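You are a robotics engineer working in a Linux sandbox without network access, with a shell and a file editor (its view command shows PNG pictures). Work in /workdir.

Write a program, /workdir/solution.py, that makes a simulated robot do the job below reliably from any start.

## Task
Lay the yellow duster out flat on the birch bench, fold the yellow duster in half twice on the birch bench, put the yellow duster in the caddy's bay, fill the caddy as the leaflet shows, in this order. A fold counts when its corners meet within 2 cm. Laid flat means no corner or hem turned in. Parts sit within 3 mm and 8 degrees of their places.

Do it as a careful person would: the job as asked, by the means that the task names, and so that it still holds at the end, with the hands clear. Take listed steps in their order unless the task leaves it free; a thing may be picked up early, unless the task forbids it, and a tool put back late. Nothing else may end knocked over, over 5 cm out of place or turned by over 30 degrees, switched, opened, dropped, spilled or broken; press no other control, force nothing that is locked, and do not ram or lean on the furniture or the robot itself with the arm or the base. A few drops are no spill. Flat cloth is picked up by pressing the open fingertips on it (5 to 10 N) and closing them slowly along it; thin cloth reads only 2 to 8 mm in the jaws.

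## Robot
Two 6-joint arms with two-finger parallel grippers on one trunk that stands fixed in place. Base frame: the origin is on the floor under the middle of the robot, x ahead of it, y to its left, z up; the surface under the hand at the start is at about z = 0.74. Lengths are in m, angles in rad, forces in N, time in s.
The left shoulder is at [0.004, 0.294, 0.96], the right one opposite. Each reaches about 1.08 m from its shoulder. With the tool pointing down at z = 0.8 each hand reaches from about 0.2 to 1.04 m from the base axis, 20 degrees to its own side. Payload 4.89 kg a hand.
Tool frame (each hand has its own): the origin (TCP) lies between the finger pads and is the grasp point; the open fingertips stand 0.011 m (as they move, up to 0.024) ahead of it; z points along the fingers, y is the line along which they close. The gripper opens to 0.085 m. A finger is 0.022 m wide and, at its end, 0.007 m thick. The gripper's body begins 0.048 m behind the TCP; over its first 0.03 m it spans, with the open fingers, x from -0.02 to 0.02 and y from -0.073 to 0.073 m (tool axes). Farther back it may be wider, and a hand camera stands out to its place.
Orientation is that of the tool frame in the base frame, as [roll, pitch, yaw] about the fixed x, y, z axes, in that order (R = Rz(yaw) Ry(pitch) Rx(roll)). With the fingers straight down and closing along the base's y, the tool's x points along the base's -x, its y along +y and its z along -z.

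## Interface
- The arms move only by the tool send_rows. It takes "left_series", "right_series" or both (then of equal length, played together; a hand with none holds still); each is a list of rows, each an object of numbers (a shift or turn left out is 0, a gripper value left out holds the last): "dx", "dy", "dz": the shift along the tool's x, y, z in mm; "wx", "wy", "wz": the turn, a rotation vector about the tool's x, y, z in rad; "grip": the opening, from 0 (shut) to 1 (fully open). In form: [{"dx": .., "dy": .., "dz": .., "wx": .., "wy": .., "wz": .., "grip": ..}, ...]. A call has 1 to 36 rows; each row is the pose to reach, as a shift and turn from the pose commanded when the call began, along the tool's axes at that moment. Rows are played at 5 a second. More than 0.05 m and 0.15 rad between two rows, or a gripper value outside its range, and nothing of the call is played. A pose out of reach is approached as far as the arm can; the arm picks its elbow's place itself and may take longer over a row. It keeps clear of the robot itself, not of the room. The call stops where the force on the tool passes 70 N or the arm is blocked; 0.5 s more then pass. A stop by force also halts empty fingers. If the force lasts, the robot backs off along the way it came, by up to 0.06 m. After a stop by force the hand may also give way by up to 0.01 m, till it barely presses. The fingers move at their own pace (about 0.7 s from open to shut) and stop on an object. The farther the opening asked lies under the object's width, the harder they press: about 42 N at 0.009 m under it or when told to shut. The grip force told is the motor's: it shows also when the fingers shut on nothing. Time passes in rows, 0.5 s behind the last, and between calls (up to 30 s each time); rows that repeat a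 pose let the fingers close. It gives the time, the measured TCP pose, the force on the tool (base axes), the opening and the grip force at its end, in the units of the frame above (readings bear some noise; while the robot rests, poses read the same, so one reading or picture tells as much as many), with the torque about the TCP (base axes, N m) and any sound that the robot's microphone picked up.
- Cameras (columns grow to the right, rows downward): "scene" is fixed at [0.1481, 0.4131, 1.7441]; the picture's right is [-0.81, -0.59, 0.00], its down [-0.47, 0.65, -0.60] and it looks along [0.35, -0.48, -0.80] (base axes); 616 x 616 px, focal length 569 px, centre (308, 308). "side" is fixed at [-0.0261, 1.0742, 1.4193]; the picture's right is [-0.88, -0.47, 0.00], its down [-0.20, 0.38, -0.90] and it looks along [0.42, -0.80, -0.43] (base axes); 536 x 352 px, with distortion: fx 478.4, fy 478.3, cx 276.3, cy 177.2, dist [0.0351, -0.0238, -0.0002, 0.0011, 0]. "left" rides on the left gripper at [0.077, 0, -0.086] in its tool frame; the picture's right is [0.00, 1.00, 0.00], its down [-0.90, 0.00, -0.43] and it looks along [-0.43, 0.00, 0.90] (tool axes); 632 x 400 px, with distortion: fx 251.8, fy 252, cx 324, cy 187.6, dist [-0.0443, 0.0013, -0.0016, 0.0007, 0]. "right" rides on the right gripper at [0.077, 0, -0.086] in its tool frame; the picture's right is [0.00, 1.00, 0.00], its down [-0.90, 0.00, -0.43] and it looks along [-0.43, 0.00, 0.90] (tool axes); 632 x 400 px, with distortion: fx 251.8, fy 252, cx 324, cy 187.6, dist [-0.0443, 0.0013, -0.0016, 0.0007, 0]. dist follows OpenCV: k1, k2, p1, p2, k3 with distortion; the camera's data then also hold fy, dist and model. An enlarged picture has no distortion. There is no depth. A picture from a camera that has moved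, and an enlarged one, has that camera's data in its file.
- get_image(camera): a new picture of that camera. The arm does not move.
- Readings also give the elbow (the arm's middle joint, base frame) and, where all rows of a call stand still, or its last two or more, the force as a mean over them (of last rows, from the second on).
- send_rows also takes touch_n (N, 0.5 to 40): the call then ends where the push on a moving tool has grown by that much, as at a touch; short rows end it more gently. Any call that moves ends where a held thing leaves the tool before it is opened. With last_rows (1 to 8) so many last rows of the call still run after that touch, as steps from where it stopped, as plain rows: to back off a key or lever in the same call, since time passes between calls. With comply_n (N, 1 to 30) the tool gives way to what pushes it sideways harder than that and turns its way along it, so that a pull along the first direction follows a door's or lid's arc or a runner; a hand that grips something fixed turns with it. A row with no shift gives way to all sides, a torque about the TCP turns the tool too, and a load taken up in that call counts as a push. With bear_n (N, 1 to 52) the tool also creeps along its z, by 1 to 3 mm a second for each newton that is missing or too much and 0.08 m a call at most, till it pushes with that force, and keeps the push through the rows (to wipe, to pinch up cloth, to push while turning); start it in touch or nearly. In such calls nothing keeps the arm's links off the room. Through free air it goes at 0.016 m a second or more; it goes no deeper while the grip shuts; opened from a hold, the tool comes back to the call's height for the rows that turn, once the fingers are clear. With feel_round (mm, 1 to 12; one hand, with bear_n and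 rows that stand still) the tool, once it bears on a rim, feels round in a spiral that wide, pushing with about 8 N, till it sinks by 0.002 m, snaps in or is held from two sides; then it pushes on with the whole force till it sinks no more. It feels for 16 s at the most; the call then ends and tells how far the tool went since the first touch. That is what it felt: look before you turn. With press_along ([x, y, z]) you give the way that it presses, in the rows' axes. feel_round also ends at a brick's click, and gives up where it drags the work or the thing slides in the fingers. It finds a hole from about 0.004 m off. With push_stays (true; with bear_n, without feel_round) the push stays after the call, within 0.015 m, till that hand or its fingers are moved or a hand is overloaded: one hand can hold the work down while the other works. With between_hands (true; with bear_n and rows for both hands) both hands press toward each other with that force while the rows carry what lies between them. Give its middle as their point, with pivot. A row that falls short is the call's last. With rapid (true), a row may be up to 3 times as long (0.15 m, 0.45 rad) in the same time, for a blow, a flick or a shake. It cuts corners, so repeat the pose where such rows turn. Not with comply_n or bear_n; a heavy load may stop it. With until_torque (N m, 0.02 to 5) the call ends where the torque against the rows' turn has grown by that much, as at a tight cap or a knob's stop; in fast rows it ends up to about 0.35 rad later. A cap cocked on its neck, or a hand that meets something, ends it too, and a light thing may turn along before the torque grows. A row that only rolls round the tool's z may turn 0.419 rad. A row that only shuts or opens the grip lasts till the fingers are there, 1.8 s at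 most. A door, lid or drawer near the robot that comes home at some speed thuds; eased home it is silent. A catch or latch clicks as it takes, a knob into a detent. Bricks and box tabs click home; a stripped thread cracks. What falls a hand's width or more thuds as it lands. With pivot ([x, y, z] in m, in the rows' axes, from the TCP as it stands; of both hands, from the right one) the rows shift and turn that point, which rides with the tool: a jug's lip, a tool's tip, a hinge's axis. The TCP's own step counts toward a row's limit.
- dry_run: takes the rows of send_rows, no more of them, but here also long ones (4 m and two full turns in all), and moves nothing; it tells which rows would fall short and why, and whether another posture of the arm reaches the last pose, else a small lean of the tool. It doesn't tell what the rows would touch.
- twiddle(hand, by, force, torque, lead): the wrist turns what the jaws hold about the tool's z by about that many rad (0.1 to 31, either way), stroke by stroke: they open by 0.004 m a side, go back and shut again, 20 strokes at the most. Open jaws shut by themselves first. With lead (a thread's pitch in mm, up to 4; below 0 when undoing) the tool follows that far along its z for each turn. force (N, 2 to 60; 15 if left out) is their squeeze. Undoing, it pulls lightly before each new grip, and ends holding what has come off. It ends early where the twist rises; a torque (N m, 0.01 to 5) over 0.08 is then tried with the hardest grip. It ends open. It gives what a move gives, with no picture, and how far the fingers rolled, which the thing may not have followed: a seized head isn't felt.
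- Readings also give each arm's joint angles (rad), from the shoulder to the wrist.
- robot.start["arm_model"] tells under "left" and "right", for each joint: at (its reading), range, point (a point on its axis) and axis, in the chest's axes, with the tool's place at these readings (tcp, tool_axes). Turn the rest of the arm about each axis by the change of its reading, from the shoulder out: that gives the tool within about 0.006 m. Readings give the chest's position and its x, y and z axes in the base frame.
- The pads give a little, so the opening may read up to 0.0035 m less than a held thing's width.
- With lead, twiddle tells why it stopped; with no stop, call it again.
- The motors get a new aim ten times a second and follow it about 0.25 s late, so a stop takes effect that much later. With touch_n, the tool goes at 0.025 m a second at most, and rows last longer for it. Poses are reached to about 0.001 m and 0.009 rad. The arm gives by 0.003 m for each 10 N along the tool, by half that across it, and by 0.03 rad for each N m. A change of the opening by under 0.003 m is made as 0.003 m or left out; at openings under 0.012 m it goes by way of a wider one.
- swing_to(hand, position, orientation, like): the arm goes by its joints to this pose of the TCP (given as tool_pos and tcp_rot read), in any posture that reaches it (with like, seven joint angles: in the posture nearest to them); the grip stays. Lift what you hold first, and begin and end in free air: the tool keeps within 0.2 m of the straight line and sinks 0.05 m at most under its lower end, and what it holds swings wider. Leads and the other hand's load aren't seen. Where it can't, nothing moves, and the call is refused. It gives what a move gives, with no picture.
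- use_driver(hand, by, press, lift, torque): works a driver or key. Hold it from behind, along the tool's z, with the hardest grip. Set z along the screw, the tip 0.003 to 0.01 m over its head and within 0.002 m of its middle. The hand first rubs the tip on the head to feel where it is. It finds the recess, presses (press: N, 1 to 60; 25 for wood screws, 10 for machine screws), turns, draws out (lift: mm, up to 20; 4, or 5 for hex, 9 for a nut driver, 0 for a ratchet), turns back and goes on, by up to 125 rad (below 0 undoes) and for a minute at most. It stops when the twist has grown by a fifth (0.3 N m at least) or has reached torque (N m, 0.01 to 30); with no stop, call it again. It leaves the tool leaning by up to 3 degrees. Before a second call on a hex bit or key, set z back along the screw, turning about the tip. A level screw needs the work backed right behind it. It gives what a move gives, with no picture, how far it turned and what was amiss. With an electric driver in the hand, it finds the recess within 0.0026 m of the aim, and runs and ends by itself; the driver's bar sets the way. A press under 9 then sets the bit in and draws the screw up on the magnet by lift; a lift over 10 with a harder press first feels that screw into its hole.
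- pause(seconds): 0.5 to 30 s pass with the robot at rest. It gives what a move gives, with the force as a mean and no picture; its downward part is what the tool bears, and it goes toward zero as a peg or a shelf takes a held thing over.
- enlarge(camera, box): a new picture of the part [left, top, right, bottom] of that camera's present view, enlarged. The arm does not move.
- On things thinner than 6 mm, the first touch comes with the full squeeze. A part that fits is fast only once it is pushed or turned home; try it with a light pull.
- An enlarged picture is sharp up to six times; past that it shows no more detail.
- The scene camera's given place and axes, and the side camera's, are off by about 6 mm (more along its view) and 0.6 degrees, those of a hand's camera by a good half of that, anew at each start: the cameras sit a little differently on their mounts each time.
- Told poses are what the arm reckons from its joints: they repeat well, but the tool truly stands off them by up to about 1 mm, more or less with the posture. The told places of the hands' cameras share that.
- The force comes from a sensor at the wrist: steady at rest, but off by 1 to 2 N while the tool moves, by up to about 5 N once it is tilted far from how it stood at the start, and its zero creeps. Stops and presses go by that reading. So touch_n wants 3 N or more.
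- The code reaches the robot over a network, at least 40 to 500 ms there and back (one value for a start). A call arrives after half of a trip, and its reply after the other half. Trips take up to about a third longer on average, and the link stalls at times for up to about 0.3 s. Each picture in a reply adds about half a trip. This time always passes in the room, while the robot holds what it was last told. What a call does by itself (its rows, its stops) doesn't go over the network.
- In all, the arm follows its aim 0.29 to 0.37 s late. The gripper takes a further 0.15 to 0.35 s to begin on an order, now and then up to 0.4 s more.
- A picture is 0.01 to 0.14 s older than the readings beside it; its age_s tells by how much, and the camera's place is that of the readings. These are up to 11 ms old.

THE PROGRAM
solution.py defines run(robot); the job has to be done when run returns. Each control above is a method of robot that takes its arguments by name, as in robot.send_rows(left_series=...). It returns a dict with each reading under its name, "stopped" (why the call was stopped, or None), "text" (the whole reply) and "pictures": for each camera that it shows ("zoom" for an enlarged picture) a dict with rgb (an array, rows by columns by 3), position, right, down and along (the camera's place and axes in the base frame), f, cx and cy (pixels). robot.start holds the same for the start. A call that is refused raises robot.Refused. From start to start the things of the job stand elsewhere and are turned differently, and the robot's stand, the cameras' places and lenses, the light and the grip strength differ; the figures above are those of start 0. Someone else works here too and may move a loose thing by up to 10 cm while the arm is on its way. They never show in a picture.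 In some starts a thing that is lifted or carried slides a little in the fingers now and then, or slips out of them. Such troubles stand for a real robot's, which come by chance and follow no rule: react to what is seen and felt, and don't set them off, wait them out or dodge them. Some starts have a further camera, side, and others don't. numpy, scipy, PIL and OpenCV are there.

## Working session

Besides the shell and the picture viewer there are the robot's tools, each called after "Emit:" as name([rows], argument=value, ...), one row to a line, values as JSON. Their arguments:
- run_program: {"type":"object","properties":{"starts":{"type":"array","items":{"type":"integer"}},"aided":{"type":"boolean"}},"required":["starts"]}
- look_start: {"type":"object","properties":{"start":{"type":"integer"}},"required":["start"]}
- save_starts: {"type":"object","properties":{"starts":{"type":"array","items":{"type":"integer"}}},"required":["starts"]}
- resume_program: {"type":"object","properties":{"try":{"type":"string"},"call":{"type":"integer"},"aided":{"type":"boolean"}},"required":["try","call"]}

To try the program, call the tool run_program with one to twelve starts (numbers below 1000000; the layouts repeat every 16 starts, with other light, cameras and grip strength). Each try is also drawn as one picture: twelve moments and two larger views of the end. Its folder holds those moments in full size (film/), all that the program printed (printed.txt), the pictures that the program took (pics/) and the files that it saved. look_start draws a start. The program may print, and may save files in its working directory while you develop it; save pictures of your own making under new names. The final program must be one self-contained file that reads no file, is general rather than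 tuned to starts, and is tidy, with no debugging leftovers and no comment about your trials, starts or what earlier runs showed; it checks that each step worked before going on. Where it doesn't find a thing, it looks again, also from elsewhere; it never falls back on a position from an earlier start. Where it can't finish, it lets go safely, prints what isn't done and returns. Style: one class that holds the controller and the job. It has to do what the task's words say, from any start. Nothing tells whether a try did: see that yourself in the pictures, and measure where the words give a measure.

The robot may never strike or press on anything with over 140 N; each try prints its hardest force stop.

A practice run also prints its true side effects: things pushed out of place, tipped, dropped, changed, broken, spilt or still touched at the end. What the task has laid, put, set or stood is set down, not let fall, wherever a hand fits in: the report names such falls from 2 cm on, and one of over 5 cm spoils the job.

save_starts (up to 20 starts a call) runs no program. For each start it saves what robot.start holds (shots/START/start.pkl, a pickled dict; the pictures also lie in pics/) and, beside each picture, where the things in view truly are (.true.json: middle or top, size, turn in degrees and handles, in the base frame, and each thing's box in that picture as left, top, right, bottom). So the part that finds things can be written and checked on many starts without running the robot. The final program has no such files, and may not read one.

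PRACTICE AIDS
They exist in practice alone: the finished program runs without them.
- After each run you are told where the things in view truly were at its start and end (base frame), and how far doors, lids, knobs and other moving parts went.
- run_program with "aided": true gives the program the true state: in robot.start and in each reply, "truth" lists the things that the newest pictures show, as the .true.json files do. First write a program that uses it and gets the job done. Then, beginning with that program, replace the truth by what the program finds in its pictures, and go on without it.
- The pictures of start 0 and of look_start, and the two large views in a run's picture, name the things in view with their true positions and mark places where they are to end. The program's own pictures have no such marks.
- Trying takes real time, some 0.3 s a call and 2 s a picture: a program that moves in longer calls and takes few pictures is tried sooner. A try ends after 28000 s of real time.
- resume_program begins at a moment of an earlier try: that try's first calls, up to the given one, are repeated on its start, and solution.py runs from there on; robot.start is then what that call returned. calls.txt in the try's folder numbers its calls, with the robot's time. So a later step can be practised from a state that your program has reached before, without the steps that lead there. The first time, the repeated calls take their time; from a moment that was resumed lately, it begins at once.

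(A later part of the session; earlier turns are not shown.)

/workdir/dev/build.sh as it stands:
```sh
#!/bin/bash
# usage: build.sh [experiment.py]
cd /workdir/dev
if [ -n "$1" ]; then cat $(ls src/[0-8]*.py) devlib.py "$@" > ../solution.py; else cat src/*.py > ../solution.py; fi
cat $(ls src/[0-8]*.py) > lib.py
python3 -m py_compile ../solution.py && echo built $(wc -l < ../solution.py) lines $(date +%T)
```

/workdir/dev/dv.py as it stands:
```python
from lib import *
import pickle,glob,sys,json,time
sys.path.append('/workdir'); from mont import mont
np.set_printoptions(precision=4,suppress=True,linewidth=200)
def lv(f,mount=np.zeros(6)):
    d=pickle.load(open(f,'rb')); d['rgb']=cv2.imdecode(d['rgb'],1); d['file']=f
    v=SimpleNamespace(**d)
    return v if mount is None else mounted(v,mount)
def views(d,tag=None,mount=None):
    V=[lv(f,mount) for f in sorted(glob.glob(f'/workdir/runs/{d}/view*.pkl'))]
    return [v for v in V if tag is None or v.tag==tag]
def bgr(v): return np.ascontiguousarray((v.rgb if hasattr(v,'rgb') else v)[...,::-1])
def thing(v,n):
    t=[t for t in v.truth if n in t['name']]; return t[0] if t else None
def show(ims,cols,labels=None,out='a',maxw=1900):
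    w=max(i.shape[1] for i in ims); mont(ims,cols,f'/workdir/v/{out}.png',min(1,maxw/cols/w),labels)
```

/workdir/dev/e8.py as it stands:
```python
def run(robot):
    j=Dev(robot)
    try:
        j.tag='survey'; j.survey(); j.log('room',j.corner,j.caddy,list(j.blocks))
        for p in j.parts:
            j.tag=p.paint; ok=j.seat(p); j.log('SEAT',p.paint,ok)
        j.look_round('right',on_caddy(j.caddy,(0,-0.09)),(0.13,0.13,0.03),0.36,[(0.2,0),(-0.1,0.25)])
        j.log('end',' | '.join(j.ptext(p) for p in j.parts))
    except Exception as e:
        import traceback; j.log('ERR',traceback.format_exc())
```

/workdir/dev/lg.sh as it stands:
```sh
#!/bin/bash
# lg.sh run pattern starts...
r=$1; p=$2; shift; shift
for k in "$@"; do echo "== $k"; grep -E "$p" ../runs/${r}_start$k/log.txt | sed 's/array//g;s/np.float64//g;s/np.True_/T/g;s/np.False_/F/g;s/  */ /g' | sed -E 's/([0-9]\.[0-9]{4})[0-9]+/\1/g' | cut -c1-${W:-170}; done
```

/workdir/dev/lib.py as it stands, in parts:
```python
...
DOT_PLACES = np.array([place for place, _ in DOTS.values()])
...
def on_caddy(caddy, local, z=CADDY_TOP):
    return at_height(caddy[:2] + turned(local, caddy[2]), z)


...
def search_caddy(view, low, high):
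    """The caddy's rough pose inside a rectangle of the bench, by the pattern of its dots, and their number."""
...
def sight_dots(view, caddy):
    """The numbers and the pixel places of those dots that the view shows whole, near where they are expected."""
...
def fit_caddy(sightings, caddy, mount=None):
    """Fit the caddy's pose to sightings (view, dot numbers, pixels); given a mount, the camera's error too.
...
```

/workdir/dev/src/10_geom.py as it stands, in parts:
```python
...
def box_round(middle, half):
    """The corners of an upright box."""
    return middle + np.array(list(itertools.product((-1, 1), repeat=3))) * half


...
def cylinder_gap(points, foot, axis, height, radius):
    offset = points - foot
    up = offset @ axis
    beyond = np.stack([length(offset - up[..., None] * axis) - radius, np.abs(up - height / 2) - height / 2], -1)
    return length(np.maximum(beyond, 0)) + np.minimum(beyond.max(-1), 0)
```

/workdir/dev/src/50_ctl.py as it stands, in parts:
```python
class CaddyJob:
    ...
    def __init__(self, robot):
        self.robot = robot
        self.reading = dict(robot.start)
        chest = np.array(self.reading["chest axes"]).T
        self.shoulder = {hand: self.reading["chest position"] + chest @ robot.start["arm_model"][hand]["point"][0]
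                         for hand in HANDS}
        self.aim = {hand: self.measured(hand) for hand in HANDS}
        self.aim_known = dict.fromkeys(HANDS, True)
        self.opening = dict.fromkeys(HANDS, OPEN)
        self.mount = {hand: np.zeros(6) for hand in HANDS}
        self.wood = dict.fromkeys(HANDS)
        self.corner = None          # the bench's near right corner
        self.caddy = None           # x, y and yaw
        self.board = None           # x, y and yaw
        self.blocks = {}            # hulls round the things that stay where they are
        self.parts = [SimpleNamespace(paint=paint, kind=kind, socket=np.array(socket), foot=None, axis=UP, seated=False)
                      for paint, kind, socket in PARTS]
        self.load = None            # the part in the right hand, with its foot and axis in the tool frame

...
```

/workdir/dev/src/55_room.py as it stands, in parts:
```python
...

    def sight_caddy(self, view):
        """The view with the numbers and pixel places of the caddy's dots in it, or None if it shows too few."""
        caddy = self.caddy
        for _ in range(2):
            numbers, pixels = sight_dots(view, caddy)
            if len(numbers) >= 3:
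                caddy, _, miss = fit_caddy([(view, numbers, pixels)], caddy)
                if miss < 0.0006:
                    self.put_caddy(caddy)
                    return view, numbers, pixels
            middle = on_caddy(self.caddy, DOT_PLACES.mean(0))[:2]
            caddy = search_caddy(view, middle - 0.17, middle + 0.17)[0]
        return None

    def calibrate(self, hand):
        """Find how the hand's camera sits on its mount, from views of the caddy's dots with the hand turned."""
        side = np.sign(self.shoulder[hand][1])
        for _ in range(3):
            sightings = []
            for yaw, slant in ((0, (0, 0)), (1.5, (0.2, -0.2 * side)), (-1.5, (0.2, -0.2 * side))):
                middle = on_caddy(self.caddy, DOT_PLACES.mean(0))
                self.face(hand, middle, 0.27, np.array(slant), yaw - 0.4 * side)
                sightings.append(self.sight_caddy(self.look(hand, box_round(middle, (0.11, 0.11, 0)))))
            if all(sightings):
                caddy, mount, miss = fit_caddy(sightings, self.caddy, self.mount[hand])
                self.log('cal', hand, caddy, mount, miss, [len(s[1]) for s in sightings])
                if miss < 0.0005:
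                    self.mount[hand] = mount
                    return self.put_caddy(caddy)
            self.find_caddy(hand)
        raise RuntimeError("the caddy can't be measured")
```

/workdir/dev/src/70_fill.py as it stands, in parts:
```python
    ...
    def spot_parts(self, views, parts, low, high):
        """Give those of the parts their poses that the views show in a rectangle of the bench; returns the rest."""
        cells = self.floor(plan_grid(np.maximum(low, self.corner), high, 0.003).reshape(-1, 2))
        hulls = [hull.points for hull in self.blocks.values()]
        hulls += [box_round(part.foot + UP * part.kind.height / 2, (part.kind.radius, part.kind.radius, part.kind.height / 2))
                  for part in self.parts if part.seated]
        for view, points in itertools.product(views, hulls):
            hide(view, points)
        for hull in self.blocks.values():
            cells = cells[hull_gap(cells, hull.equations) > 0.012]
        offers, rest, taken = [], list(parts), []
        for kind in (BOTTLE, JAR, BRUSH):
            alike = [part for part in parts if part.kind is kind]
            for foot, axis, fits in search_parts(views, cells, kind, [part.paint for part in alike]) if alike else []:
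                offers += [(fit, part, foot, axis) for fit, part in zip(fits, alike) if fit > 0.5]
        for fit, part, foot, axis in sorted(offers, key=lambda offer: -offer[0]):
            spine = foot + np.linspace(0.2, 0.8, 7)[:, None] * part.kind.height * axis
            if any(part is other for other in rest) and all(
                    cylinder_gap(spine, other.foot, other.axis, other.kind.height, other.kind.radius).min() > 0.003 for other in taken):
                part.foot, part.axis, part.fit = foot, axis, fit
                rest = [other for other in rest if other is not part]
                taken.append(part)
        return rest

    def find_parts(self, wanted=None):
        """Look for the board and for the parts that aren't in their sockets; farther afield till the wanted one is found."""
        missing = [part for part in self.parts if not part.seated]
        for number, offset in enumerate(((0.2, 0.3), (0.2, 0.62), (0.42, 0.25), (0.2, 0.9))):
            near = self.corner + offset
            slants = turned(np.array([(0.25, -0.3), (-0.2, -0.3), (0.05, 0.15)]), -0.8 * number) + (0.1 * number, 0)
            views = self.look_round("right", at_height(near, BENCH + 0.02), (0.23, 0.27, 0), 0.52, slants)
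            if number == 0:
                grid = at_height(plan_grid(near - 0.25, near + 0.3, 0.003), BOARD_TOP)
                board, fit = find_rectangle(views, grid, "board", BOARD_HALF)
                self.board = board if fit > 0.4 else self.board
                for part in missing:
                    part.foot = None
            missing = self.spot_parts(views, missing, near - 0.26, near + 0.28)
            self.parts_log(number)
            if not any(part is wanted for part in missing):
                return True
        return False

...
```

Emit:
run_program(starts=[16,17,19,23], aided=true)

```text
start 16: the program ran to its end; ended at 73 s after 34 calls; force stops 0; side effects: none; picture: runs/012_start16/film.png
truly, at the start (base frame, m): yellow duster middle [0.462, 0.335, 0.758], its own corners [[0.462, 0.3, 0.741], [0.361, 0.349, 0.751], [0.391, 0.268, 0.77], [0.593, 0.308, 0.741]], 29% lying open; birch bench top [0.685, 0.07, 0.74], turned 90.0 degrees; caddy's bay top [0.522, 0.105, 0.747], turned -40.0 degrees; finishing caddy middle [0.479, 0.053, 0.754], turned -40.0 degrees; pine stain bottle middle [0.529, -0.273, 0.783], turned -105.0 degrees; cherry stain bottle middle [0.432, -0.406, 0.752], turned 2.0 degrees; mahogany stain bottle middle [0.37, -0.171, 0.783], turned -170.0 degrees; walnut stain bottle middle [0.302, -0.306, 0.752], turned -90.0 degrees; ebony stain bottle middle [0.435, -0.335, 0.783], turned 110.0 degrees; clear wax jar middle [0.374, -0.246, 0.772], turned -3.0 degrees; dark wax jar middle [0.51, -0.205, 0.772], turned -90.0 degrees; gilt cream jar middle [0.44, -0.27, 0.772], turned -90.0 degrees; stubby wax brush middle [0.58, -0.238, 0.81], turned -90.0 degrees; stubby wax brush middle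 [0.58, -0.302, 0.81], turned -90.0 degrees; caddy leaflet middle [0.799, 0.128, 0.873], turned -97.0 degrees; stain board middle [0.475, -0.27, 0.756], turned -90.0 degrees
truly, at the end (base frame, m): yellow duster middle [0.462, 0.335, 0.758], its own corners [[0.462, 0.3, 0.741], [0.361, 0.349, 0.751], [0.391, 0.268, 0.77], [0.593, 0.308, 0.741]], 29% lying open; birch bench top [0.685, 0.07, 0.74], turned 90.0 degrees; caddy's bay top [0.522, 0.105, 0.747], turned -40.0 degrees; finishing caddy middle [0.479, 0.053, 0.754], turned -40.0 degrees; pine stain bottle middle [0.529, -0.273, 0.783], turned -105.0 degrees; cherry stain bottle middle [0.432, -0.406, 0.752], turned 2.0 degrees; mahogany stain bottle middle [0.37, -0.171, 0.783], turned -170.0 degrees; walnut stain bottle middle [0.302, -0.306, 0.752], turned -90.0 degrees; ebony stain bottle middle [0.435, -0.335, 0.783], turned 110.0 degrees; clear wax jar middle [0.374, -0.246, 0.772], turned -3.0 degrees; dark wax jar middle [0.51, -0.205, 0.772], turned -90.0 degrees; gilt cream jar middle [0.44, -0.27, 0.772], turned -90.0 degrees; stubby wax brush middle [0.58, -0.238, 0.81], turned -90.0 degrees; stubby wax brush middle [0.58, -0.302, 0.81], turned -90.0 degrees; stain board middle [0.475, -0.27, 0.756], turned -90.0 degrees; caddy leaflet middle [0.799, 0.128, 0.873], turned -97.0 degrees

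start 17: the program ran to its end; ended at 79 s after 34 calls; force stops 0; side effects: none; picture: runs/012_start17/film.png
truly, at the start (base frame, m): yellow duster middle [0.619, 0.317, 0.757], its own corners [[0.61, 0.281, 0.741], [0.542, 0.321, 0.741], [0.64, 0.234, 0.753], [0.755, 0.308, 0.741]], 28% lying open; birch bench top [0.785, 0.07, 0.74], turned 90.0 degrees; caddy's bay top [0.663, -0.039, 0.747], turned -93.0 degrees; finishing caddy middle [0.596, -0.035, 0.754], turned -93.0 degrees; pine stain bottle middle [0.392, -0.202, 0.752], turned -85.0 degrees; cherry stain bottle middle [0.599, -0.264, 0.783], turned -96.0 degrees; mahogany stain bottle middle [0.449, -0.282, 0.783], turned 129.0 degrees; walnut stain bottle middle [0.746, -0.178, 0.752], turned -89.0 degrees; ebony stain bottle middle [0.479, -0.238, 0.783], turned -180.0 degrees; clear wax jar middle [0.476, -0.42, 0.759], turned -3.0 degrees; dark wax jar middle [0.569, -0.336, 0.772], turned 140.0 degrees; gilt cream jar middle [0.648, -0.364, 0.772], turned 82.0 degrees; stubby wax brush middle [0.68, -0.238, 0.81], turned -90.0 degrees; stubby wax brush middle [0.68, -0.302, 0.81], turned -90.0 degrees; stain board middle [0.575, -0.27, 0.756], turned -90.0 degrees; caddy leaflet middle [0.906, 0.075, 0.873], turned -86.0 degrees
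truly, at the end (base frame, m): yellow duster middle [0.619, 0.317, 0.757], its own corners [[0.61, 0.281, 0.741], [0.542, 0.321, 0.741], [0.64, 0.234, 0.753], [0.755, 0.308, 0.741]], 28% lying open; birch bench top [0.785, 0.07, 0.74], turned 90.0 degrees; caddy's bay top [0.663, -0.039, 0.747], turned -93.0 degrees; finishing caddy middle [0.596, -0.035, 0.754], turned -93.0 degrees; pine stain bottle middle [0.392, -0.202, 0.752], turned -85.0 degrees; cherry stain bottle middle [0.599, -0.264, 0.783], turned -96.0 degrees; mahogany stain bottle middle [0.449, -0.282, 0.783], turned 129.0 degrees; walnut stain bottle middle [0.746, -0.178, 0.752], turned -89.0 degrees; ebony stain bottle middle [0.479, -0.238, 0.783], turned -180.0 degrees; clear wax jar middle [0.476, -0.42, 0.759], turned -3.0 degrees; dark wax jar middle [0.569, -0.336, 0.772], turned 140.0 degrees; gilt cream jar middle [0.648, -0.364, 0.772], turned 82.0 degrees; stubby wax brush middle [0.68, -0.238, 0.81], turned -90.0 degrees; stubby wax brush middle [0.68, -0.302, 0.81], turned -90.0 degrees; stain board middle [0.575, -0.27, 0.756], turned -90.0 degrees; caddy leaflet middle [0.906, 0.075, 0.873], turned -86.0 degrees

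start 19: the program ran to its end; ended at 94 s after 41 calls; force stops 0; side effects: none; picture: runs/012_start19/film.png
truly, at the start (base frame, m): yellow duster middle [0.637, 0.338, 0.758], its own corners [[0.622, 0.297, 0.741], [0.554, 0.33, 0.741], [0.678, 0.313, 0.776], [0.766, 0.309, 0.741]], 25% lying open; birch bench top [0.785, 0.07, 0.74], turned 90.0 degrees; caddy's bay top [0.643, -0.033, 0.747], turned -92.0 degrees; finishing caddy middle [0.576, -0.031, 0.754], turned -92.0 degrees; pine stain bottle middle [0.556, -0.332, 0.783], turned -113.0 degrees; cherry stain bottle middle [0.585, -0.413, 0.752], turned 0.0 degrees; mahogany stain bottle middle [0.475, -0.228, 0.783], turned 139.0 degrees; walnut stain bottle middle [0.523, -0.416, 0.752], turned -7.0 degrees; ebony stain bottle middle [0.407, -0.278, 0.752], turned -90.0 degrees; clear wax jar middle [0.406, -0.405, 0.759], turned -25.0 degrees; dark wax jar middle [0.748, -0.402, 0.759], turned -132.0 degrees; gilt cream jar middle [0.54, -0.27, 0.772], turned -90.0 degrees; stubby wax brush middle [0.68, -0.238, 0.81], turned -90.0 degrees; stubby wax brush middle [0.68, -0.302, 0.81], turned -90.0 degrees; stain board middle [0.575, -0.27, 0.756], turned -90.0 degrees; caddy leaflet middle [0.911, -0.036, 0.873], turned -97.0 degrees
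truly, at the end (base frame, m): yellow duster middle [0.637, 0.338, 0.758], its own corners [[0.622, 0.297, 0.741], [0.554, 0.33, 0.741], [0.678, 0.313, 0.776], [0.766, 0.309, 0.741]], 25% lying open; birch bench top [0.785, 0.07, 0.74], turned 90.0 degrees; caddy's bay top [0.643, -0.033, 0.747], turned -92.0 degrees; finishing caddy middle [0.576, -0.031, 0.754], turned -92.0 degrees; pine stain bottle middle [0.556, -0.332, 0.783], turned -113.0 degrees; cherry stain bottle middle [0.585, -0.413, 0.752], turned 0.0 degrees; mahogany stain bottle middle [0.475, -0.228, 0.783], turned 139.0 degrees; walnut stain bottle middle [0.523, -0.416, 0.752], turned -7.0 degrees; ebony stain bottle middle [0.407, -0.278, 0.752], turned -90.0 degrees; clear wax jar middle [0.406, -0.405, 0.759], turned -25.0 degrees; dark wax jar middle [0.748, -0.402, 0.759], turned -132.0 degrees; gilt cream jar middle [0.54, -0.27, 0.772], turned -90.0 degrees; stubby wax brush middle [0.68, -0.238, 0.81], turned -90.0 degrees; stubby wax brush middle [0.68, -0.302, 0.81], turned -90.0 degrees; caddy leaflet middle [0.911, -0.036, 0.873], turned -97.0 degrees

start 23: the program ran to its end; ended at 76 s after 34 calls; force stops 0; side effects: none; picture: runs/012_start23/film.png
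truly, at the start (base frame, m): yellow duster middle [0.557, 0.267, 0.754], its own corners [[0.544, 0.231, 0.741], [0.465, 0.274, 0.741], [0.482, 0.222, 0.767], [0.705, 0.248, 0.741]], 32% lying open; birch bench top [0.735, 0.07, 0.74], turned 90.0 degrees; caddy's bay top [0.479, -0.004, 0.747], turned 86.0 degrees; finishing caddy middle [0.546, -0.008, 0.754], turned 86.0 degrees; pine stain bottle middle [0.636, -0.186, 0.783], turned 86.0 degrees; cherry stain bottle middle [0.554, -0.137, 0.765], turned -174.0 degrees; mahogany stain bottle middle [0.574, -0.237, 0.783], turned -46.0 degrees; walnut stain bottle middle [0.682, -0.415, 0.752], turned -1.0 degrees; ebony stain bottle middle [0.483, -0.297, 0.783], turned 103.0 degrees; clear wax jar middle [0.492, -0.196, 0.772], turned -109.0 degrees; dark wax jar middle [0.559, -0.344, 0.772], turned -10.0 degrees; gilt cream jar middle [0.347, -0.201, 0.759], turned 86.0 degrees; stubby wax brush middle [0.637, -0.238, 0.81], turned -92.0 degrees; stubby wax brush middle [0.635, -0.302, 0.81], turned -92.0 degrees; stain board middle [0.531, -0.267, 0.756], turned -92.0 degrees; caddy leaflet middle [0.861, 0.074, 0.873], turned -86.0 degrees
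truly, at the end (base frame, m): yellow duster middle [0.557, 0.267, 0.754], its own corners [[0.544, 0.231, 0.741], [0.465, 0.274, 0.741], [0.482, 0.222, 0.767], [0.705, 0.248, 0.741]], 32% lying open; birch bench top [0.735, 0.07, 0.74], turned 90.0 degrees; caddy's bay top [0.479, -0.004, 0.747], turned 86.0 degrees; finishing caddy middle [0.546, -0.008, 0.754], turned 86.0 degrees; pine stain bottle middle [0.636, -0.186, 0.783], turned 86.0 degrees; cherry stain bottle middle [0.554, -0.137, 0.765], turned -174.0 degrees; mahogany stain bottle middle [0.574, -0.237, 0.783], turned -46.0 degrees; walnut stain bottle middle [0.682, -0.415, 0.752], turned -1.0 degrees; ebony stain bottle middle [0.483, -0.297, 0.783], turned 103.0 degrees; clear wax jar middle [0.492, -0.196, 0.772], turned -109.0 degrees; dark wax jar middle [0.559, -0.344, 0.772], turned -10.0 degrees; gilt cream jar middle [0.347, -0.201, 0.759], turned 86.0 degrees; stubby wax brush middle [0.637, -0.238, 0.81], turned -92.0 degrees; stubby wax brush middle [0.635, -0.302, 0.81], turned -92.0 degrees; stain board middle [0.531, -0.267, 0.756], turned -92.0 degrees; caddy leaflet middle [0.861, 0.074, 0.873], turned -86.0 degrees
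```

```bash
cd /workdir/dev; cut -c1-260 ../runs/012_start16/log.txt | tail -30; tail -n 4 ../runs/012_start{17,19,23}/log.txt | cut -c1-200
```

```text
[34 72] ERR Traceback (most recent call last):
  File "solution.py", line 1597, in run
    j.tag='survey'; j.survey(); j.log('room',j.corner,j.caddy,list(j.blocks))
                    ~~~~~~~~^^
  File "solution.py", line 1012, in survey
    self.calibrate(hand)
    ~~~~~~~~~~~~~~^^^^^^
  File "solution.py", line 1062, in calibrate
    raise RuntimeError("the caddy can't be measured")
RuntimeError: the caddy can't be measured

==> ../runs/012_start17/log.txt <==
  File "solution.py", line 1062, in calibrate
    raise RuntimeError("the caddy can't be measured")
RuntimeError: the caddy can't be measured


==> ../runs/012_start19/log.txt <==
  File "solution.py", line 1062, in calibrate
    raise RuntimeError("the caddy can't be measured")
RuntimeError: the caddy can't be measured


==> ../runs/012_start23/log.txt <==
  File "solution.py", line 1062, in calibrate
    raise RuntimeError("the caddy can't be measured")
RuntimeError: the caddy can't be measured
```

```bash
cd /workdir/dev && cat > t7.py <<'E'
from dv import *
for k in (16,17,19,23):
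    V=views(f'012_start{k}'); out=''
    for v in V[6:9]:
        v.clear=None; c=v.state['caddy']; n,p=sight_dots(v,c); out+=f' {len(n)}'
        if len(n)>2: out+=' %.4f'%fit_caddy([(v,n,p)],c)[2]
        m=on_caddy(c,DOT_PLACES.mean(0))[:2]; c=search_caddy(v,m-.17,m+.17)[0]; n,p=sight_dots(v,c); out+=f' / {len(n)}'
        if len(n)>2: out+=' %.4f |'%fit_caddy([(v,n,p)],c)[2]
    print(k,out)
E
python3 t7.py
```

```text
16  7 0.0005 / 7 0.0005 | 7 0.0006 / 8 0.0008 | 8 0.0001 / 8 0.0001 |
17  8 0.0012 / 8 0.0012 | 8 0.0013 / 8 0.0013 | 8 0.0011 / 8 0.0012 |
19  8 0.0003 / 8 0.0003 | 8 0.0003 / 8 0.0003 | 8 0.0002 / 8 0.0002 |
23  8 0.0008 / 8 0.0008 | 8 0.0009 / 8 0.0009 | 7 0.0006 / 7 0.0006 |
```

```bash
cd /workdir/dev && cat > ed.py <<'E'
def sub(f,a,b,n=1):
    p='/workdir/dev/'+(f if f.startswith(('dev','e')) else 'src/'+f); s=open(p).read(); assert a in s,(f,a); assert n==0 or s.count(a)==n,(f,a,s.count(a)); open(p,'w').write(s.replace(a,b))
def between(f,a,b,new):
    p='/workdir/dev/'+(f if f.startswith(('dev','e')) else 'src/'+f); s=open(p).read(); i=s.index(a); j=s.index(b,i+1) if b else len(s); open(p,'w').write(s[:i]+new+s[j:])
E
python3 - <<'E'
from ed import *
sub('55_room.py','def sight_caddy(self, view):','def sight_caddy(self, view, tolerance=0.0006):')
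sub('55_room.py','if miss < 0.0006:','if miss < tolerance:')
sub('55_room.py','box_round(middle, (0.11, 0.11, 0)))))','box_round(middle, (0.11, 0.11, 0))), 0.003))')
sub('50_ctl.py','socket=np.array(socket)','socket=socket')
sub('70_fill.py','''if any(part is other for other in rest) and all(
                    cylinder_gap(spine, other.foot, other.axis, other.kind.height, other.kind.radius).min() > 0.003 for other in taken):''','''if part in rest and all(cylinder_gap(spine, other.foot, other.axis, other.kind.height, other.kind.radius).min() > 0.003
                                    for other in parts if other not in rest):''')
sub('70_fill.py','''                rest = [other for other in rest if other is not part]
                taken.append(part)
''','''                rest.remove(part)
''')
sub('70_fill.py','offers, rest, taken = [], list(parts), []','offers, rest = [], list(parts)')
sub('70_fill.py','if not any(part is wanted for part in missing):','if wanted not in missing:')
E
./build.sh e8.py; cat ../runs/012_start19/log.txt | head -5
```

```text
built 1602 lines 15:27:36
[16 27] cal left [ 0.5768 -0.0299  4.679 ] [-0.0029  0.0004 -0.0017  0.0038 -0.0006  0.0006] 9.366230629771404e-05 [8, 8, 8]
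[41 94] ERR Traceback (most recent call last):
  File "solution.py", line 1597, in run
    j.tag='survey'; j.survey(); j.log('room',j.corner,j.caddy,list(j.blocks))
                    ~~~~~~~~^^
```

Emit:
run_program(starts=[16,17,19,23], aided=true)

```text
start 16: the program ran to its end; ended at 629 s after 308 calls; force stops 0; side effects: none; picture: runs/013_start16/film.png
truly, at the start (base frame, m): yellow duster middle [0.462, 0.335, 0.758], its own corners [[0.462, 0.3, 0.741], [0.361, 0.349, 0.751], [0.391, 0.268, 0.77], [0.593, 0.308, 0.741]], 29% lying open; birch bench top [0.685, 0.07, 0.74], turned 90.0 degrees; caddy's bay top [0.522, 0.105, 0.747], turned -40.0 degrees; finishing caddy middle [0.479, 0.053, 0.754], turned -40.0 degrees; pine stain bottle middle [0.529, -0.273, 0.783], turned -105.0 degrees; cherry stain bottle middle [0.432, -0.406, 0.752], turned 2.0 degrees; mahogany stain bottle middle [0.37, -0.171, 0.783], turned -170.0 degrees; walnut stain bottle middle [0.302, -0.306, 0.752], turned -90.0 degrees; ebony stain bottle middle [0.435, -0.335, 0.783], turned 110.0 degrees; clear wax jar middle [0.374, -0.246, 0.772], turned -3.0 degrees; dark wax jar middle [0.51, -0.205, 0.772], turned -90.0 degrees; gilt cream jar middle [0.44, -0.27, 0.772], turned -90.0 degrees; stubby wax brush middle [0.58, -0.238, 0.81], turned -90.0 degrees; stubby wax brush middle [0.58, -0.302, 0.81], turned -90.0 degrees; caddy leaflet middle [0.799, 0.128, 0.873], turned -97.0 degrees; stain board middle [0.475, -0.27, 0.756], turned -90.0 degrees
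truly, at the end (base frame, m): yellow duster middle [0.462, 0.335, 0.758], its own corners [[0.462, 0.3, 0.741], [0.361, 0.349, 0.751], [0.391, 0.268, 0.77], [0.593, 0.308, 0.741]], 29% lying open; birch bench top [0.685, 0.07, 0.74], turned 90.0 degrees; caddy's bay top [0.523, 0.105, 0.747], turned -41.0 degrees; finishing caddy middle [0.479, 0.054, 0.754], turned -41.0 degrees; pine stain bottle middle [0.386, 0.062, 0.78], turned -146.0 degrees; cherry stain bottle middle [0.415, 0.037, 0.78], turned 83.0 degrees; mahogany stain bottle middle [0.444, 0.012, 0.78], turned 132.0 degrees; walnut stain bottle middle [0.443, -0.479, 0.773], turned -4.0 degrees; ebony stain bottle middle [0.501, -0.037, 0.78], turned 83.0 degrees; clear wax jar middle [0.363, -0.007, 0.769], turned -44.0 degrees; dark wax jar middle [0.4, -0.038, 0.769], turned -144.0 degrees; gilt cream jar middle [0.436, -0.069, 0.769], turned -131.0 degrees; stubby wax brush middle [0.466, -0.095, 0.807], turned -111.0 degrees; stubby wax brush middle [0.334, 0.018, 0.807], turned -100.0 degrees; stain board middle [0.475, -0.27, 0.756], turned -90.0 degrees; caddy leaflet middle [0.799, 0.128, 0.873], turned -97.0 degrees

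start 17: the program ran to its end; ended at 1299 s after 548 calls; force stops 0; side effects: none; picture: runs/013_start17/film.png
truly, at the start (base frame, m): yellow duster middle [0.619, 0.317, 0.757], its own corners [[0.61, 0.281, 0.741], [0.542, 0.321, 0.741], [0.64, 0.234, 0.753], [0.755, 0.308, 0.741]], 28% lying open; birch bench top [0.785, 0.07, 0.74], turned 90.0 degrees; caddy's bay top [0.663, -0.039, 0.747], turned -93.0 degrees; finishing caddy middle [0.596, -0.035, 0.754], turned -93.0 degrees; pine stain bottle middle [0.392, -0.202, 0.752], turned -85.0 degrees; cherry stain bottle middle [0.599, -0.264, 0.783], turned -96.0 degrees; mahogany stain bottle middle [0.449, -0.282, 0.783], turned 129.0 degrees; walnut stain bottle middle [0.746, -0.178, 0.752], turned -89.0 degrees; ebony stain bottle middle [0.479, -0.238, 0.783], turned -180.0 degrees; clear wax jar middle [0.476, -0.42, 0.759], turned -3.0 degrees; dark wax jar middle [0.569, -0.336, 0.772], turned 140.0 degrees; gilt cream jar middle [0.648, -0.364, 0.772], turned 82.0 degrees; stubby wax brush middle [0.68, -0.238, 0.81], turned -90.0 degrees; stubby wax brush middle [0.68, -0.302, 0.81], turned -90.0 degrees; stain board middle [0.575, -0.27, 0.756], turned -90.0 degrees; caddy leaflet middle [0.906, 0.075, 0.873], turned -86.0 degrees
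truly, at the end (base frame, m): yellow duster middle [0.619, 0.317, 0.757], its own corners [[0.61, 0.281, 0.741], [0.542, 0.321, 0.741], [0.64, 0.234, 0.753], [0.755, 0.308, 0.741]], 28% lying open; birch bench top [0.785, 0.07, 0.74], turned 90.0 degrees; caddy's bay top [0.662, -0.04, 0.747], turned -94.0 degrees; finishing caddy middle [0.595, -0.036, 0.754], turned -94.0 degrees; pine stain bottle middle [0.392, -0.202, 0.752], turned -85.0 degrees; cherry stain bottle middle [0.543, 0.005, 0.78], turned -11.0 degrees; mahogany stain bottle middle [0.541, -0.033, 0.78], turned -174.0 degrees; walnut stain bottle middle [0.538, -0.07, 0.78], turned 3.0 degrees; ebony stain bottle middle [0.536, -0.109, 0.78], turned -93.0 degrees; clear wax jar middle [0.477, -0.421, 0.759], turned -2.0 degrees; dark wax jar middle [0.474, -0.028, 0.769], turned -162.0 degrees; gilt cream jar middle [0.47, -0.077, 0.769], turned 139.0 degrees; stubby wax brush middle [0.468, -0.116, 0.807], turned -3.0 degrees; stubby wax brush middle [0.479, 0.058, 0.807], turned 41.0 degrees; stain board middle [0.575, -0.27, 0.756], turned -90.0 degrees; caddy leaflet middle [0.906, 0.075, 0.873], turned -86.0 degrees

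start 19: the program ran to its end; ended at 1145 s after 495 calls; force stops 0; side effects: none; picture: runs/013_start19/film.png
truly, at the start (base frame, m): yellow duster middle [0.637, 0.338, 0.758], its own corners [[0.622, 0.297, 0.741], [0.554, 0.33, 0.741], [0.678, 0.313, 0.776], [0.766, 0.309, 0.741]], 25% lying open; birch bench top [0.785, 0.07, 0.74], turned 90.0 degrees; caddy's bay top [0.643, -0.033, 0.747], turned -92.0 degrees; finishing caddy middle [0.576, -0.031, 0.754], turned -92.0 degrees; pine stain bottle middle [0.556, -0.332, 0.783], turned -113.0 degrees; cherry stain bottle middle [0.585, -0.413, 0.752], turned 0.0 degrees; mahogany stain bottle middle [0.475, -0.228, 0.783], turned 139.0 degrees; walnut stain bottle middle [0.523, -0.416, 0.752], turned -7.0 degrees; ebony stain bottle middle [0.407, -0.278, 0.752], turned -90.0 degrees; clear wax jar middle [0.406, -0.405, 0.759], turned -25.0 degrees; dark wax jar middle [0.748, -0.402, 0.759], turned -132.0 degrees; gilt cream jar middle [0.54, -0.27, 0.772], turned -90.0 degrees; stubby wax brush middle [0.68, -0.238, 0.81], turned -90.0 degrees; stubby wax brush middle [0.68, -0.302, 0.81], turned -90.0 degrees; stain board middle [0.575, -0.27, 0.756], turned -90.0 degrees; caddy leaflet middle [0.911, -0.036, 0.873], turned -97.0 degrees
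truly, at the end (base frame, m): yellow duster middle [0.637, 0.338, 0.758], its own corners [[0.622, 0.297, 0.741], [0.554, 0.33, 0.741], [0.678, 0.313, 0.776], [0.766, 0.309, 0.741]], 25% lying open; birch bench top [0.785, 0.07, 0.74], turned 90.0 degrees; caddy's bay top [0.643, -0.036, 0.747], turned -92.0 degrees; finishing caddy middle [0.576, -0.033, 0.754], turned -92.0 degrees; pine stain bottle middle [0.525, 0.046, 0.78], turned 20.0 degrees; cherry stain bottle middle [0.523, 0.007, 0.78], turned 105.0 degrees; mahogany stain bottle middle [0.522, -0.031, 0.78], turned -148.0 degrees; walnut stain bottle middle [0.52, -0.068, 0.78], turned 175.0 degrees; ebony stain bottle middle [0.519, -0.106, 0.78], turned 61.0 degrees; clear wax jar middle [0.456, 0.02, 0.769], turned -79.0 degrees; dark wax jar middle [0.454, -0.028, 0.769], turned -59.0 degrees; gilt cream jar middle [0.452, -0.076, 0.769], turned -3.0 degrees; stubby wax brush middle [0.45, -0.115, 0.807], turned -2.0 degrees; stubby wax brush middle [0.458, 0.059, 0.807], turned -48.0 degrees; stain board middle [0.575, -0.27, 0.756], turned -90.0 degrees; caddy leaflet middle [0.911, -0.036, 0.873], turned -97.0 degrees

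start 23: the program ran to its end; ended at 978 s after 433 calls; force stops 0; side effects: none; picture: runs/013_start23/film.png
truly, at the start (base frame, m): yellow duster middle [0.557, 0.267, 0.754], its own corners [[0.544, 0.231, 0.741], [0.465, 0.274, 0.741], [0.482, 0.222, 0.767], [0.705, 0.248, 0.741]], 32% lying open; birch bench top [0.735, 0.07, 0.74], turned 90.0 degrees; caddy's bay top [0.479, -0.004, 0.747], turned 86.0 degrees; finishing caddy middle [0.546, -0.008, 0.754], turned 86.0 degrees; pine stain bottle middle [0.636, -0.186, 0.783], turned 86.0 degrees; cherry stain bottle middle [0.554, -0.137, 0.765], turned -174.0 degrees; mahogany stain bottle middle [0.574, -0.237, 0.783], turned -46.0 degrees; walnut stain bottle middle [0.682, -0.415, 0.752], turned -1.0 degrees; ebony stain bottle middle [0.483, -0.297, 0.783], turned 103.0 degrees; clear wax jar middle [0.492, -0.196, 0.772], turned -109.0 degrees; dark wax jar middle [0.559, -0.344, 0.772], turned -10.0 degrees; gilt cream jar middle [0.347, -0.201, 0.759], turned 86.0 degrees; stubby wax brush middle [0.637, -0.238, 0.81], turned -92.0 degrees; stubby wax brush middle [0.635, -0.302, 0.81], turned -92.0 degrees; stain board middle [0.531, -0.267, 0.756], turned -92.0 degrees; caddy leaflet middle [0.861, 0.074, 0.873], turned -86.0 degrees
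truly, at the end (base frame, m): yellow duster middle [0.557, 0.267, 0.754], its own corners [[0.544, 0.231, 0.741], [0.465, 0.274, 0.741], [0.482, 0.222, 0.767], [0.705, 0.248, 0.741]], 32% lying open; birch bench top [0.735, 0.07, 0.74], turned 90.0 degrees; caddy's bay top [0.481, -0.001, 0.747], turned 84.0 degrees; finishing caddy middle [0.548, -0.008, 0.754], turned 84.0 degrees; pine stain bottle middle [0.595, -0.09, 0.78], turned -99.0 degrees; cherry stain bottle middle [0.599, -0.051, 0.78], turned -82.0 degrees; mahogany stain bottle middle [0.603, -0.014, 0.78], turned 39.0 degrees; walnut stain bottle middle [0.678, -0.414, 0.752], turned 178.0 degrees; ebony stain bottle middle [0.61, 0.062, 0.78], turned -172.0 degrees; clear wax jar middle [0.665, -0.068, 0.769], turned -40.0 degrees; dark wax jar middle [0.67, -0.02, 0.769], turned 75.0 degrees; gilt cream jar middle [0.347, -0.201, 0.759], turned 86.0 degrees; stubby wax brush middle [0.678, 0.066, 0.807], turned -35.0 degrees; stubby wax brush middle [0.66, -0.107, 0.807], turned -53.0 degrees; caddy leaflet middle [0.861, 0.074, 0.873], turned -86.0 degrees; stain board middle [0.531, -0.267, 0.756], turned -92.0 degrees
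```

```bash
cd /workdir/dev; W=200 ./lg.sh 013 . 16 | head -70
```

```text
== 16
[16 27] cal left [0.4779 0.0545 5.5885] [ 0.0056 -0.0012 0.0026 0.0001 -0.0057 -0.002 ] 7.7008e-05 [7, 6, 8]
[23 48] cal right [0.478 0.0539 5.5815] [ 0.0025 0.0014 0.0043 0.0024 -0.0011 0.0037] 0.0001 [8, 8, 8]
[23 48] room [ 0.272 -0.588] [0.478 0.0539 5.5815] ['leaflet', 'shirt']
[29 58] parts 0 [ 0.474 -0.268 0. ] pine 0.62 e-0.9,1.4,0.0 t0/0 | cher 0.92 e-1.5,2.5,-0.8 t93/90 | maho 0.68 e-0.5,2.0,0.0 t0/0 | waln 0.87 e-0.0,2.1,0.7 t93/90 | ebon 0.76 e-0.5,2.0,0.0 t0/0 | whit
[35 69] inspect True pine 0.75 e-0.8,1.6,0.0 t0/0 [ 0.5282 -0.2714 0.75 ]
[37 75] down right [ 0.5282 -0.2709 0.803 0.0046 0.004 0.0046] err [ 0.0382 0.505 -0.1314] F [ 0.3 0.1 -0.1] w 0.0399
[38 77] gripped right [ 0.5281 -0.2709 0.803 0.0046 0.004 0.0046] err [-0.0618 0.505 -0.1314] F [0.4 0.2 0.3] w 0.0234
[41 82] hover 0.02 [0, 3, 4, 5, 6] [0.4769 0.0548 5.5811]
[42 83] over right [ 0.3831 0.0615 0.8285 -0.6976 -0.0033 0.0007] err [-0.2385 0.4583 0.1686] F [0.5 0. 0.3] w 0.0234
[43 86] ! send_rows ["stopped in row 15 (right hand): the force on the tool changed by as much as was asked; the commanded pose now lies on the row's line, as far along as the tool got"]
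[43 86] in [ 0.5615 -0.2417 -0.2314] right [ 0.3839 0.0608 0.7999 -0.7076 0.0015 -0.006 ] err [0. 0. 0.] F [0.4 0. 0.9] w 0.0234
[45 89] SEAT pine True
[49 97] inspect True cher 0.90 e-0.9,1.0,0.0 t90/90 [ 0.43 -0.372 0.752]
[49 97] turn up False [ 0.4308 -0.398 0.7661 -1.5386 -0. 0. ] [ 0.3745 -0.465 0.7661 0.5236 0. 0. ]
[51 106] down right [ 0.4314 -0.3978 0.7658 -1.5366 0.0036 -0.0009] err [ 0.56 0.2124 -0.3314] F [ 0.4 -0.1 0.5] w 0.0399
[52 108] gripped right [ 0.4314 -0.3978 0.7659 -1.5446 0.0036 -0.0009] err [ 0.56 0.2124 -0.2314] F [ 0.3 -0.2 0.7] w 0.0234
[55 116] ! send_rows ["stopped in row 9 (right hand): the force on the tool changed by as much as was asked; the commanded pose now lies on the row's line, as far along as the tool got"]
[55 116] set down right [ 0.3747 -0.465 0.766 0.5236 -0.0028 -0.0011] err [0. 0. 0.] F [0.4 0.2 0.5] w 0.0234
[61 126] inspect True cher 0.87 e-0.4,0.9,0.0 t90/90 [ 0.353 -0.4776 0.752 ]
[61 126] turn up True [ 0.3895 -0.4565 0.7662 0.5253 -0.7354 -0.4263] [ 0.4049 -0.4357 0.7822 -1.0472 0.3604 -0.6242]
[63 132] down right [ 0.3896 -0.456 0.766 0.5261 -0.7372 -0.4232] err [ 0.1054 0.4932 -0.1904] F [-1.9 0. 1.8] w 0.0395
[64 134] gripped right [ 0.3896 -0.456 0.7661 0.5261 -0.7372 -0.4232] err [ 0.1054 0.4932 -0.0904] F [-1.8 -0.4 1.9] w 0.0241
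[67 143] ! send_rows ["stopped in row 9 (right hand): the force on the tool changed by as much as was asked; the commanded pose now lies on the row's line, as far along as the tool got"]
[67 143] set down right [ 0.4044 -0.4359 0.7827 -1.0442 0.3654 -0.6227] err [0. 0. 0.] F [ 1.9 -1.2 0.3] w 0.0241
[75 157] inspect True cher 0.79 e-0.5,1.4,0.0 t0/0 [ 0.4115 -0.4466 0.74 ]
[77 164] down right [ 0.4113 -0.4469 0.7932 -0.5216 0.0007 -0.0009] err [-0.1538 -0.3027 0.0686] F [0.2 0.1 0.3] w 0.0403
[78 165] gripped right [ 0.4114 -0.447 0.7934 -0.5216 -0.0025 0.0056] err [-0.0538 -0.4027 0.2686] F [ 0.3 -0.2 0.3] w 0.0234
[81 171] hover 0.02 [0, 4, 5, 6] [0.4773 0.0546 5.5818]
[82 173] over right [ 0.4124 0.0362 0.8286 -0.7066 0.0052 0.003 ] err [-0.0916 -0.1959 0.2686] F [ 0. -0.3 0.3] w 0.0234
[83 176] ! send_rows ["stopped in row 14 (right hand): the force on the tool changed by as much as was asked; the commanded pose now lies on the row's line, as far along as the tool got"]
[83 176] in [0.8084 0.2041 0.6686] right [ 0.4133 0.0366 0.8008 -0.6986 -0.0038 -0.0015] err [0. 0. 0.] F [0. 0.2 1.3] w 0.0234
[85 179] SEAT cherry True
[91 189] inspect True maho 0.80 e-0.8,1.4,0.0 t0/0 [ 0.3692 -0.1696 0.75 ]
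[93 196] down right [ 0.3696 -0.1695 0.8025 0.2586 -0.0072 -0.0003] err [ 0.4387 0.061 -0.6314] F [0.1 0.2 0.4] w 0.0395
[94 198] gripped right [ 0.3696 -0.1695 0.8026 0.2676 -0.0072 -0.0003] err [ 0.4387 0.061 -0.5314] F [ 0. -0.3 0.3] w 0.0241
[97 202] hover 0.02 [0, 1, 2, 5, 6, 7] [0.4779 0.0545 5.5835]
[98 203] over right [ 0.4416 0.0114 0.8285 -0.7016 -0.0008 -0.004 ] err [-0.4608 -0.4936 0.1686] F [0.3 0.1 0. ] w 0.0241
[99 207] ! send_rows ["stopped in row 15 (right hand): the force on the tool changed by as much as was asked; the commanded pose now lies on the row's line, as far along as the tool got"]
[99 207] in [ 0.9392 -0.1936 -0.3314] right [ 0.443 0.0117 0.7998 -0.7016 -0.0042 0.0028] err [0. 0. 0.] F [ 0.5 -0.5 0.3] w 0.0241
[101 210] SEAT mahogany True
[105 217] inspect True waln 0.82 e-1.1,1.0,0.0 t90/90 [ 0.3339 -0.3057 0.752 ]
[105 217] turn up False [ 0.3129 -0.3053 0.7683 -0.0197 -0.2999 0.0059] [ 0.4001 -0.4675 0.7683 -2.618 0.2598 0.15 ]
[107 224] down right [ 0.3128 -0.3049 0.7682 -0.0205 -0.2979 0.0055] err [-0.1066 0.3821 -0.1044] F [-0.9 -0.2 1.1] w 0.0399
[108 225] gripped right [ 0.3128 -0.3049 0.7682 -0.0205 -0.2979 0.0055] err [-0.1066 0.3821 -0.1044] F [-0.8 -0.1 1.3] w 0.0234
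[111 236] ! send_rows ["stopped in row 9 (right hand): the force on the tool changed by as much as was asked; the commanded pose now lies on the row's line, as far along as the tool got"]
[111 236] set down right [ 0.4001 -0.4675 0.7682 -2.622 0.2634 0.1478] err [0. 0. 0.] F [1.1 0.2 0.3] w 0.0234
[117 248] inspect True waln 0.84 e0.1,1.0,0.0 t90/90 [ 0.3815 -0.4775 0.752 ]
[117 248] turn up True [ 0.418 -0.4565 0.7662 0.5224 -0.7366 -0.4241] [ 0.4349 -0.4657 0.7822 -1.0472 0.3604 -0.6242]
[119 256] down right [ 0.4184 -0.4565 0.7662 0.527 -0.7386 -0.4267] err [ 0.4122 -0.0209 0.0096] F [-1.7 -0.5 2. ] w 0.0403
[120 257] gripped right [ 0.4184 -0.4565 0.7662 0.527 -0.7386 -0.4267] err [ 0.4122 -0.0209 0.0096] F [-1.7 -0.5 1.9] w 0.0234
[123 266] ! send_rows ["stopped in row 9 (right hand): the force on the tool changed by as much as was asked; the commanded pose now lies on the row's line, as far along as the tool got"]
[123 266] set down right [ 0.4349 -0.4653 0.7832 -1.0459 0.3656 -0.6238] err [0. 0. 0.] F [ 1.9 -1.4 0.4] w 0.0234
[131 280] inspect True waln 0.71 e-1.0,1.9,0.0 t0/0 [ 0.442 -0.4771 0.74 ]
[131 280] TROUBLE there is no room for the hand at a part or its socket
[138 291] parts 0 [ 0.474 -0.268 0. ] waln 0.63 e-1.6,3.8,0.0 t0/0 | ebon 0.80 e-0.7,2.1,0.0 t0/0 | whit 0.83 e-4.2,4.2,0.5 t0/0 | dark 0.69 e0.3,2.6,0.5 t0/0 | gilt 0.73 e-2.3,3.4,0.5 t0/0 | brus 0.8
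[144 301] inspect True waln 0.70 e-1.3,2.2,0.0 t0/0 [ 0.4417 -0.4768 0.74 ]
[144 301] TROUBLE there is no room for the hand at a part or its socket
[151 312] parts 0 [ 0.474 -0.268 0. ] waln 0.61 e-1.1,3.7,0.0 t0/0 | ebon 0.77 e-0.4,2.3,0.0 t0/0 | whit 0.81 e-3.5,5.1,0.5 t0/0 | dark 0.68 e0.8,3.8,0.5 t0/0 | gilt 0.72 e-0.1,3.7,0.5 t0/0 | brus 0.8
[157 323] inspect True waln 0.75 e-0.9,2.2,0.0 t0/0 [ 0.4421 -0.4768 0.74 ]
[157 323] TROUBLE there is no room for the hand at a part or its socket
[164 333] parts 0 [ 0.474 -0.268 0. ] waln 0.64 e-1.9,3.0,0.0 t0/0 | ebon 0.77 e-0.9,2.7,0.0 t0/0 | whit 0.84 e-4.1,3.0,0.5 t0/0 | dark 0.69 e0.5,2.9,0.5 t0/0 | gilt 0.73 e-0.3,3.7,0.5 t0/0 | brus 0.8
[170 344] inspect True waln 0.74 e-0.9,1.9,0.0 t0/0 [ 0.4421 -0.4771 0.74 ]
[170 344] TROUBLE there is no room for the hand at a part or its socket
[177 355] parts 0 [ 0.474 -0.268 0. ] waln 0.61 e-1.0,4.0,0.0 t0/0 | ebon 0.79 e-0.7,2.5,0.0 t0/0 | whit 0.80 e-3.6,3.5,0.5 t0/0 | dark 0.69 e-0.2,2.3,0.5 t0/0 | gilt 0.74 e-1.2,4.1,0.5 t0/0 | brus 0.
[183 366] inspect True waln 0.73 e-1.1,2.1,0.0 t0/0 [ 0.4419 -0.4769 0.74 ]
[183 366] TROUBLE there is no room for the hand at a part or its socket
[190 376] parts 0 [ 0.474 -0.268 0. ] waln 0.62 e-0.6,3.6,0.0 t0/0 | ebon 0.77 e-0.6,2.1,0.0 t0/0 | whit 0.82 e-4.1,4.2,0.5 t0/0 | dark 0.69 e0.5,3.1,0.5 t0/0 | gilt 0.74 e0.1,4.0,0.5 t0/0 | brus 0.84
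[196 387] inspect True waln 0.74 e-0.9,2.2,0.0 t0/0 [ 0.4421 -0.4768 0.74 ]
[196 387] TROUBLE there is no room for the hand at a part or its socket
```

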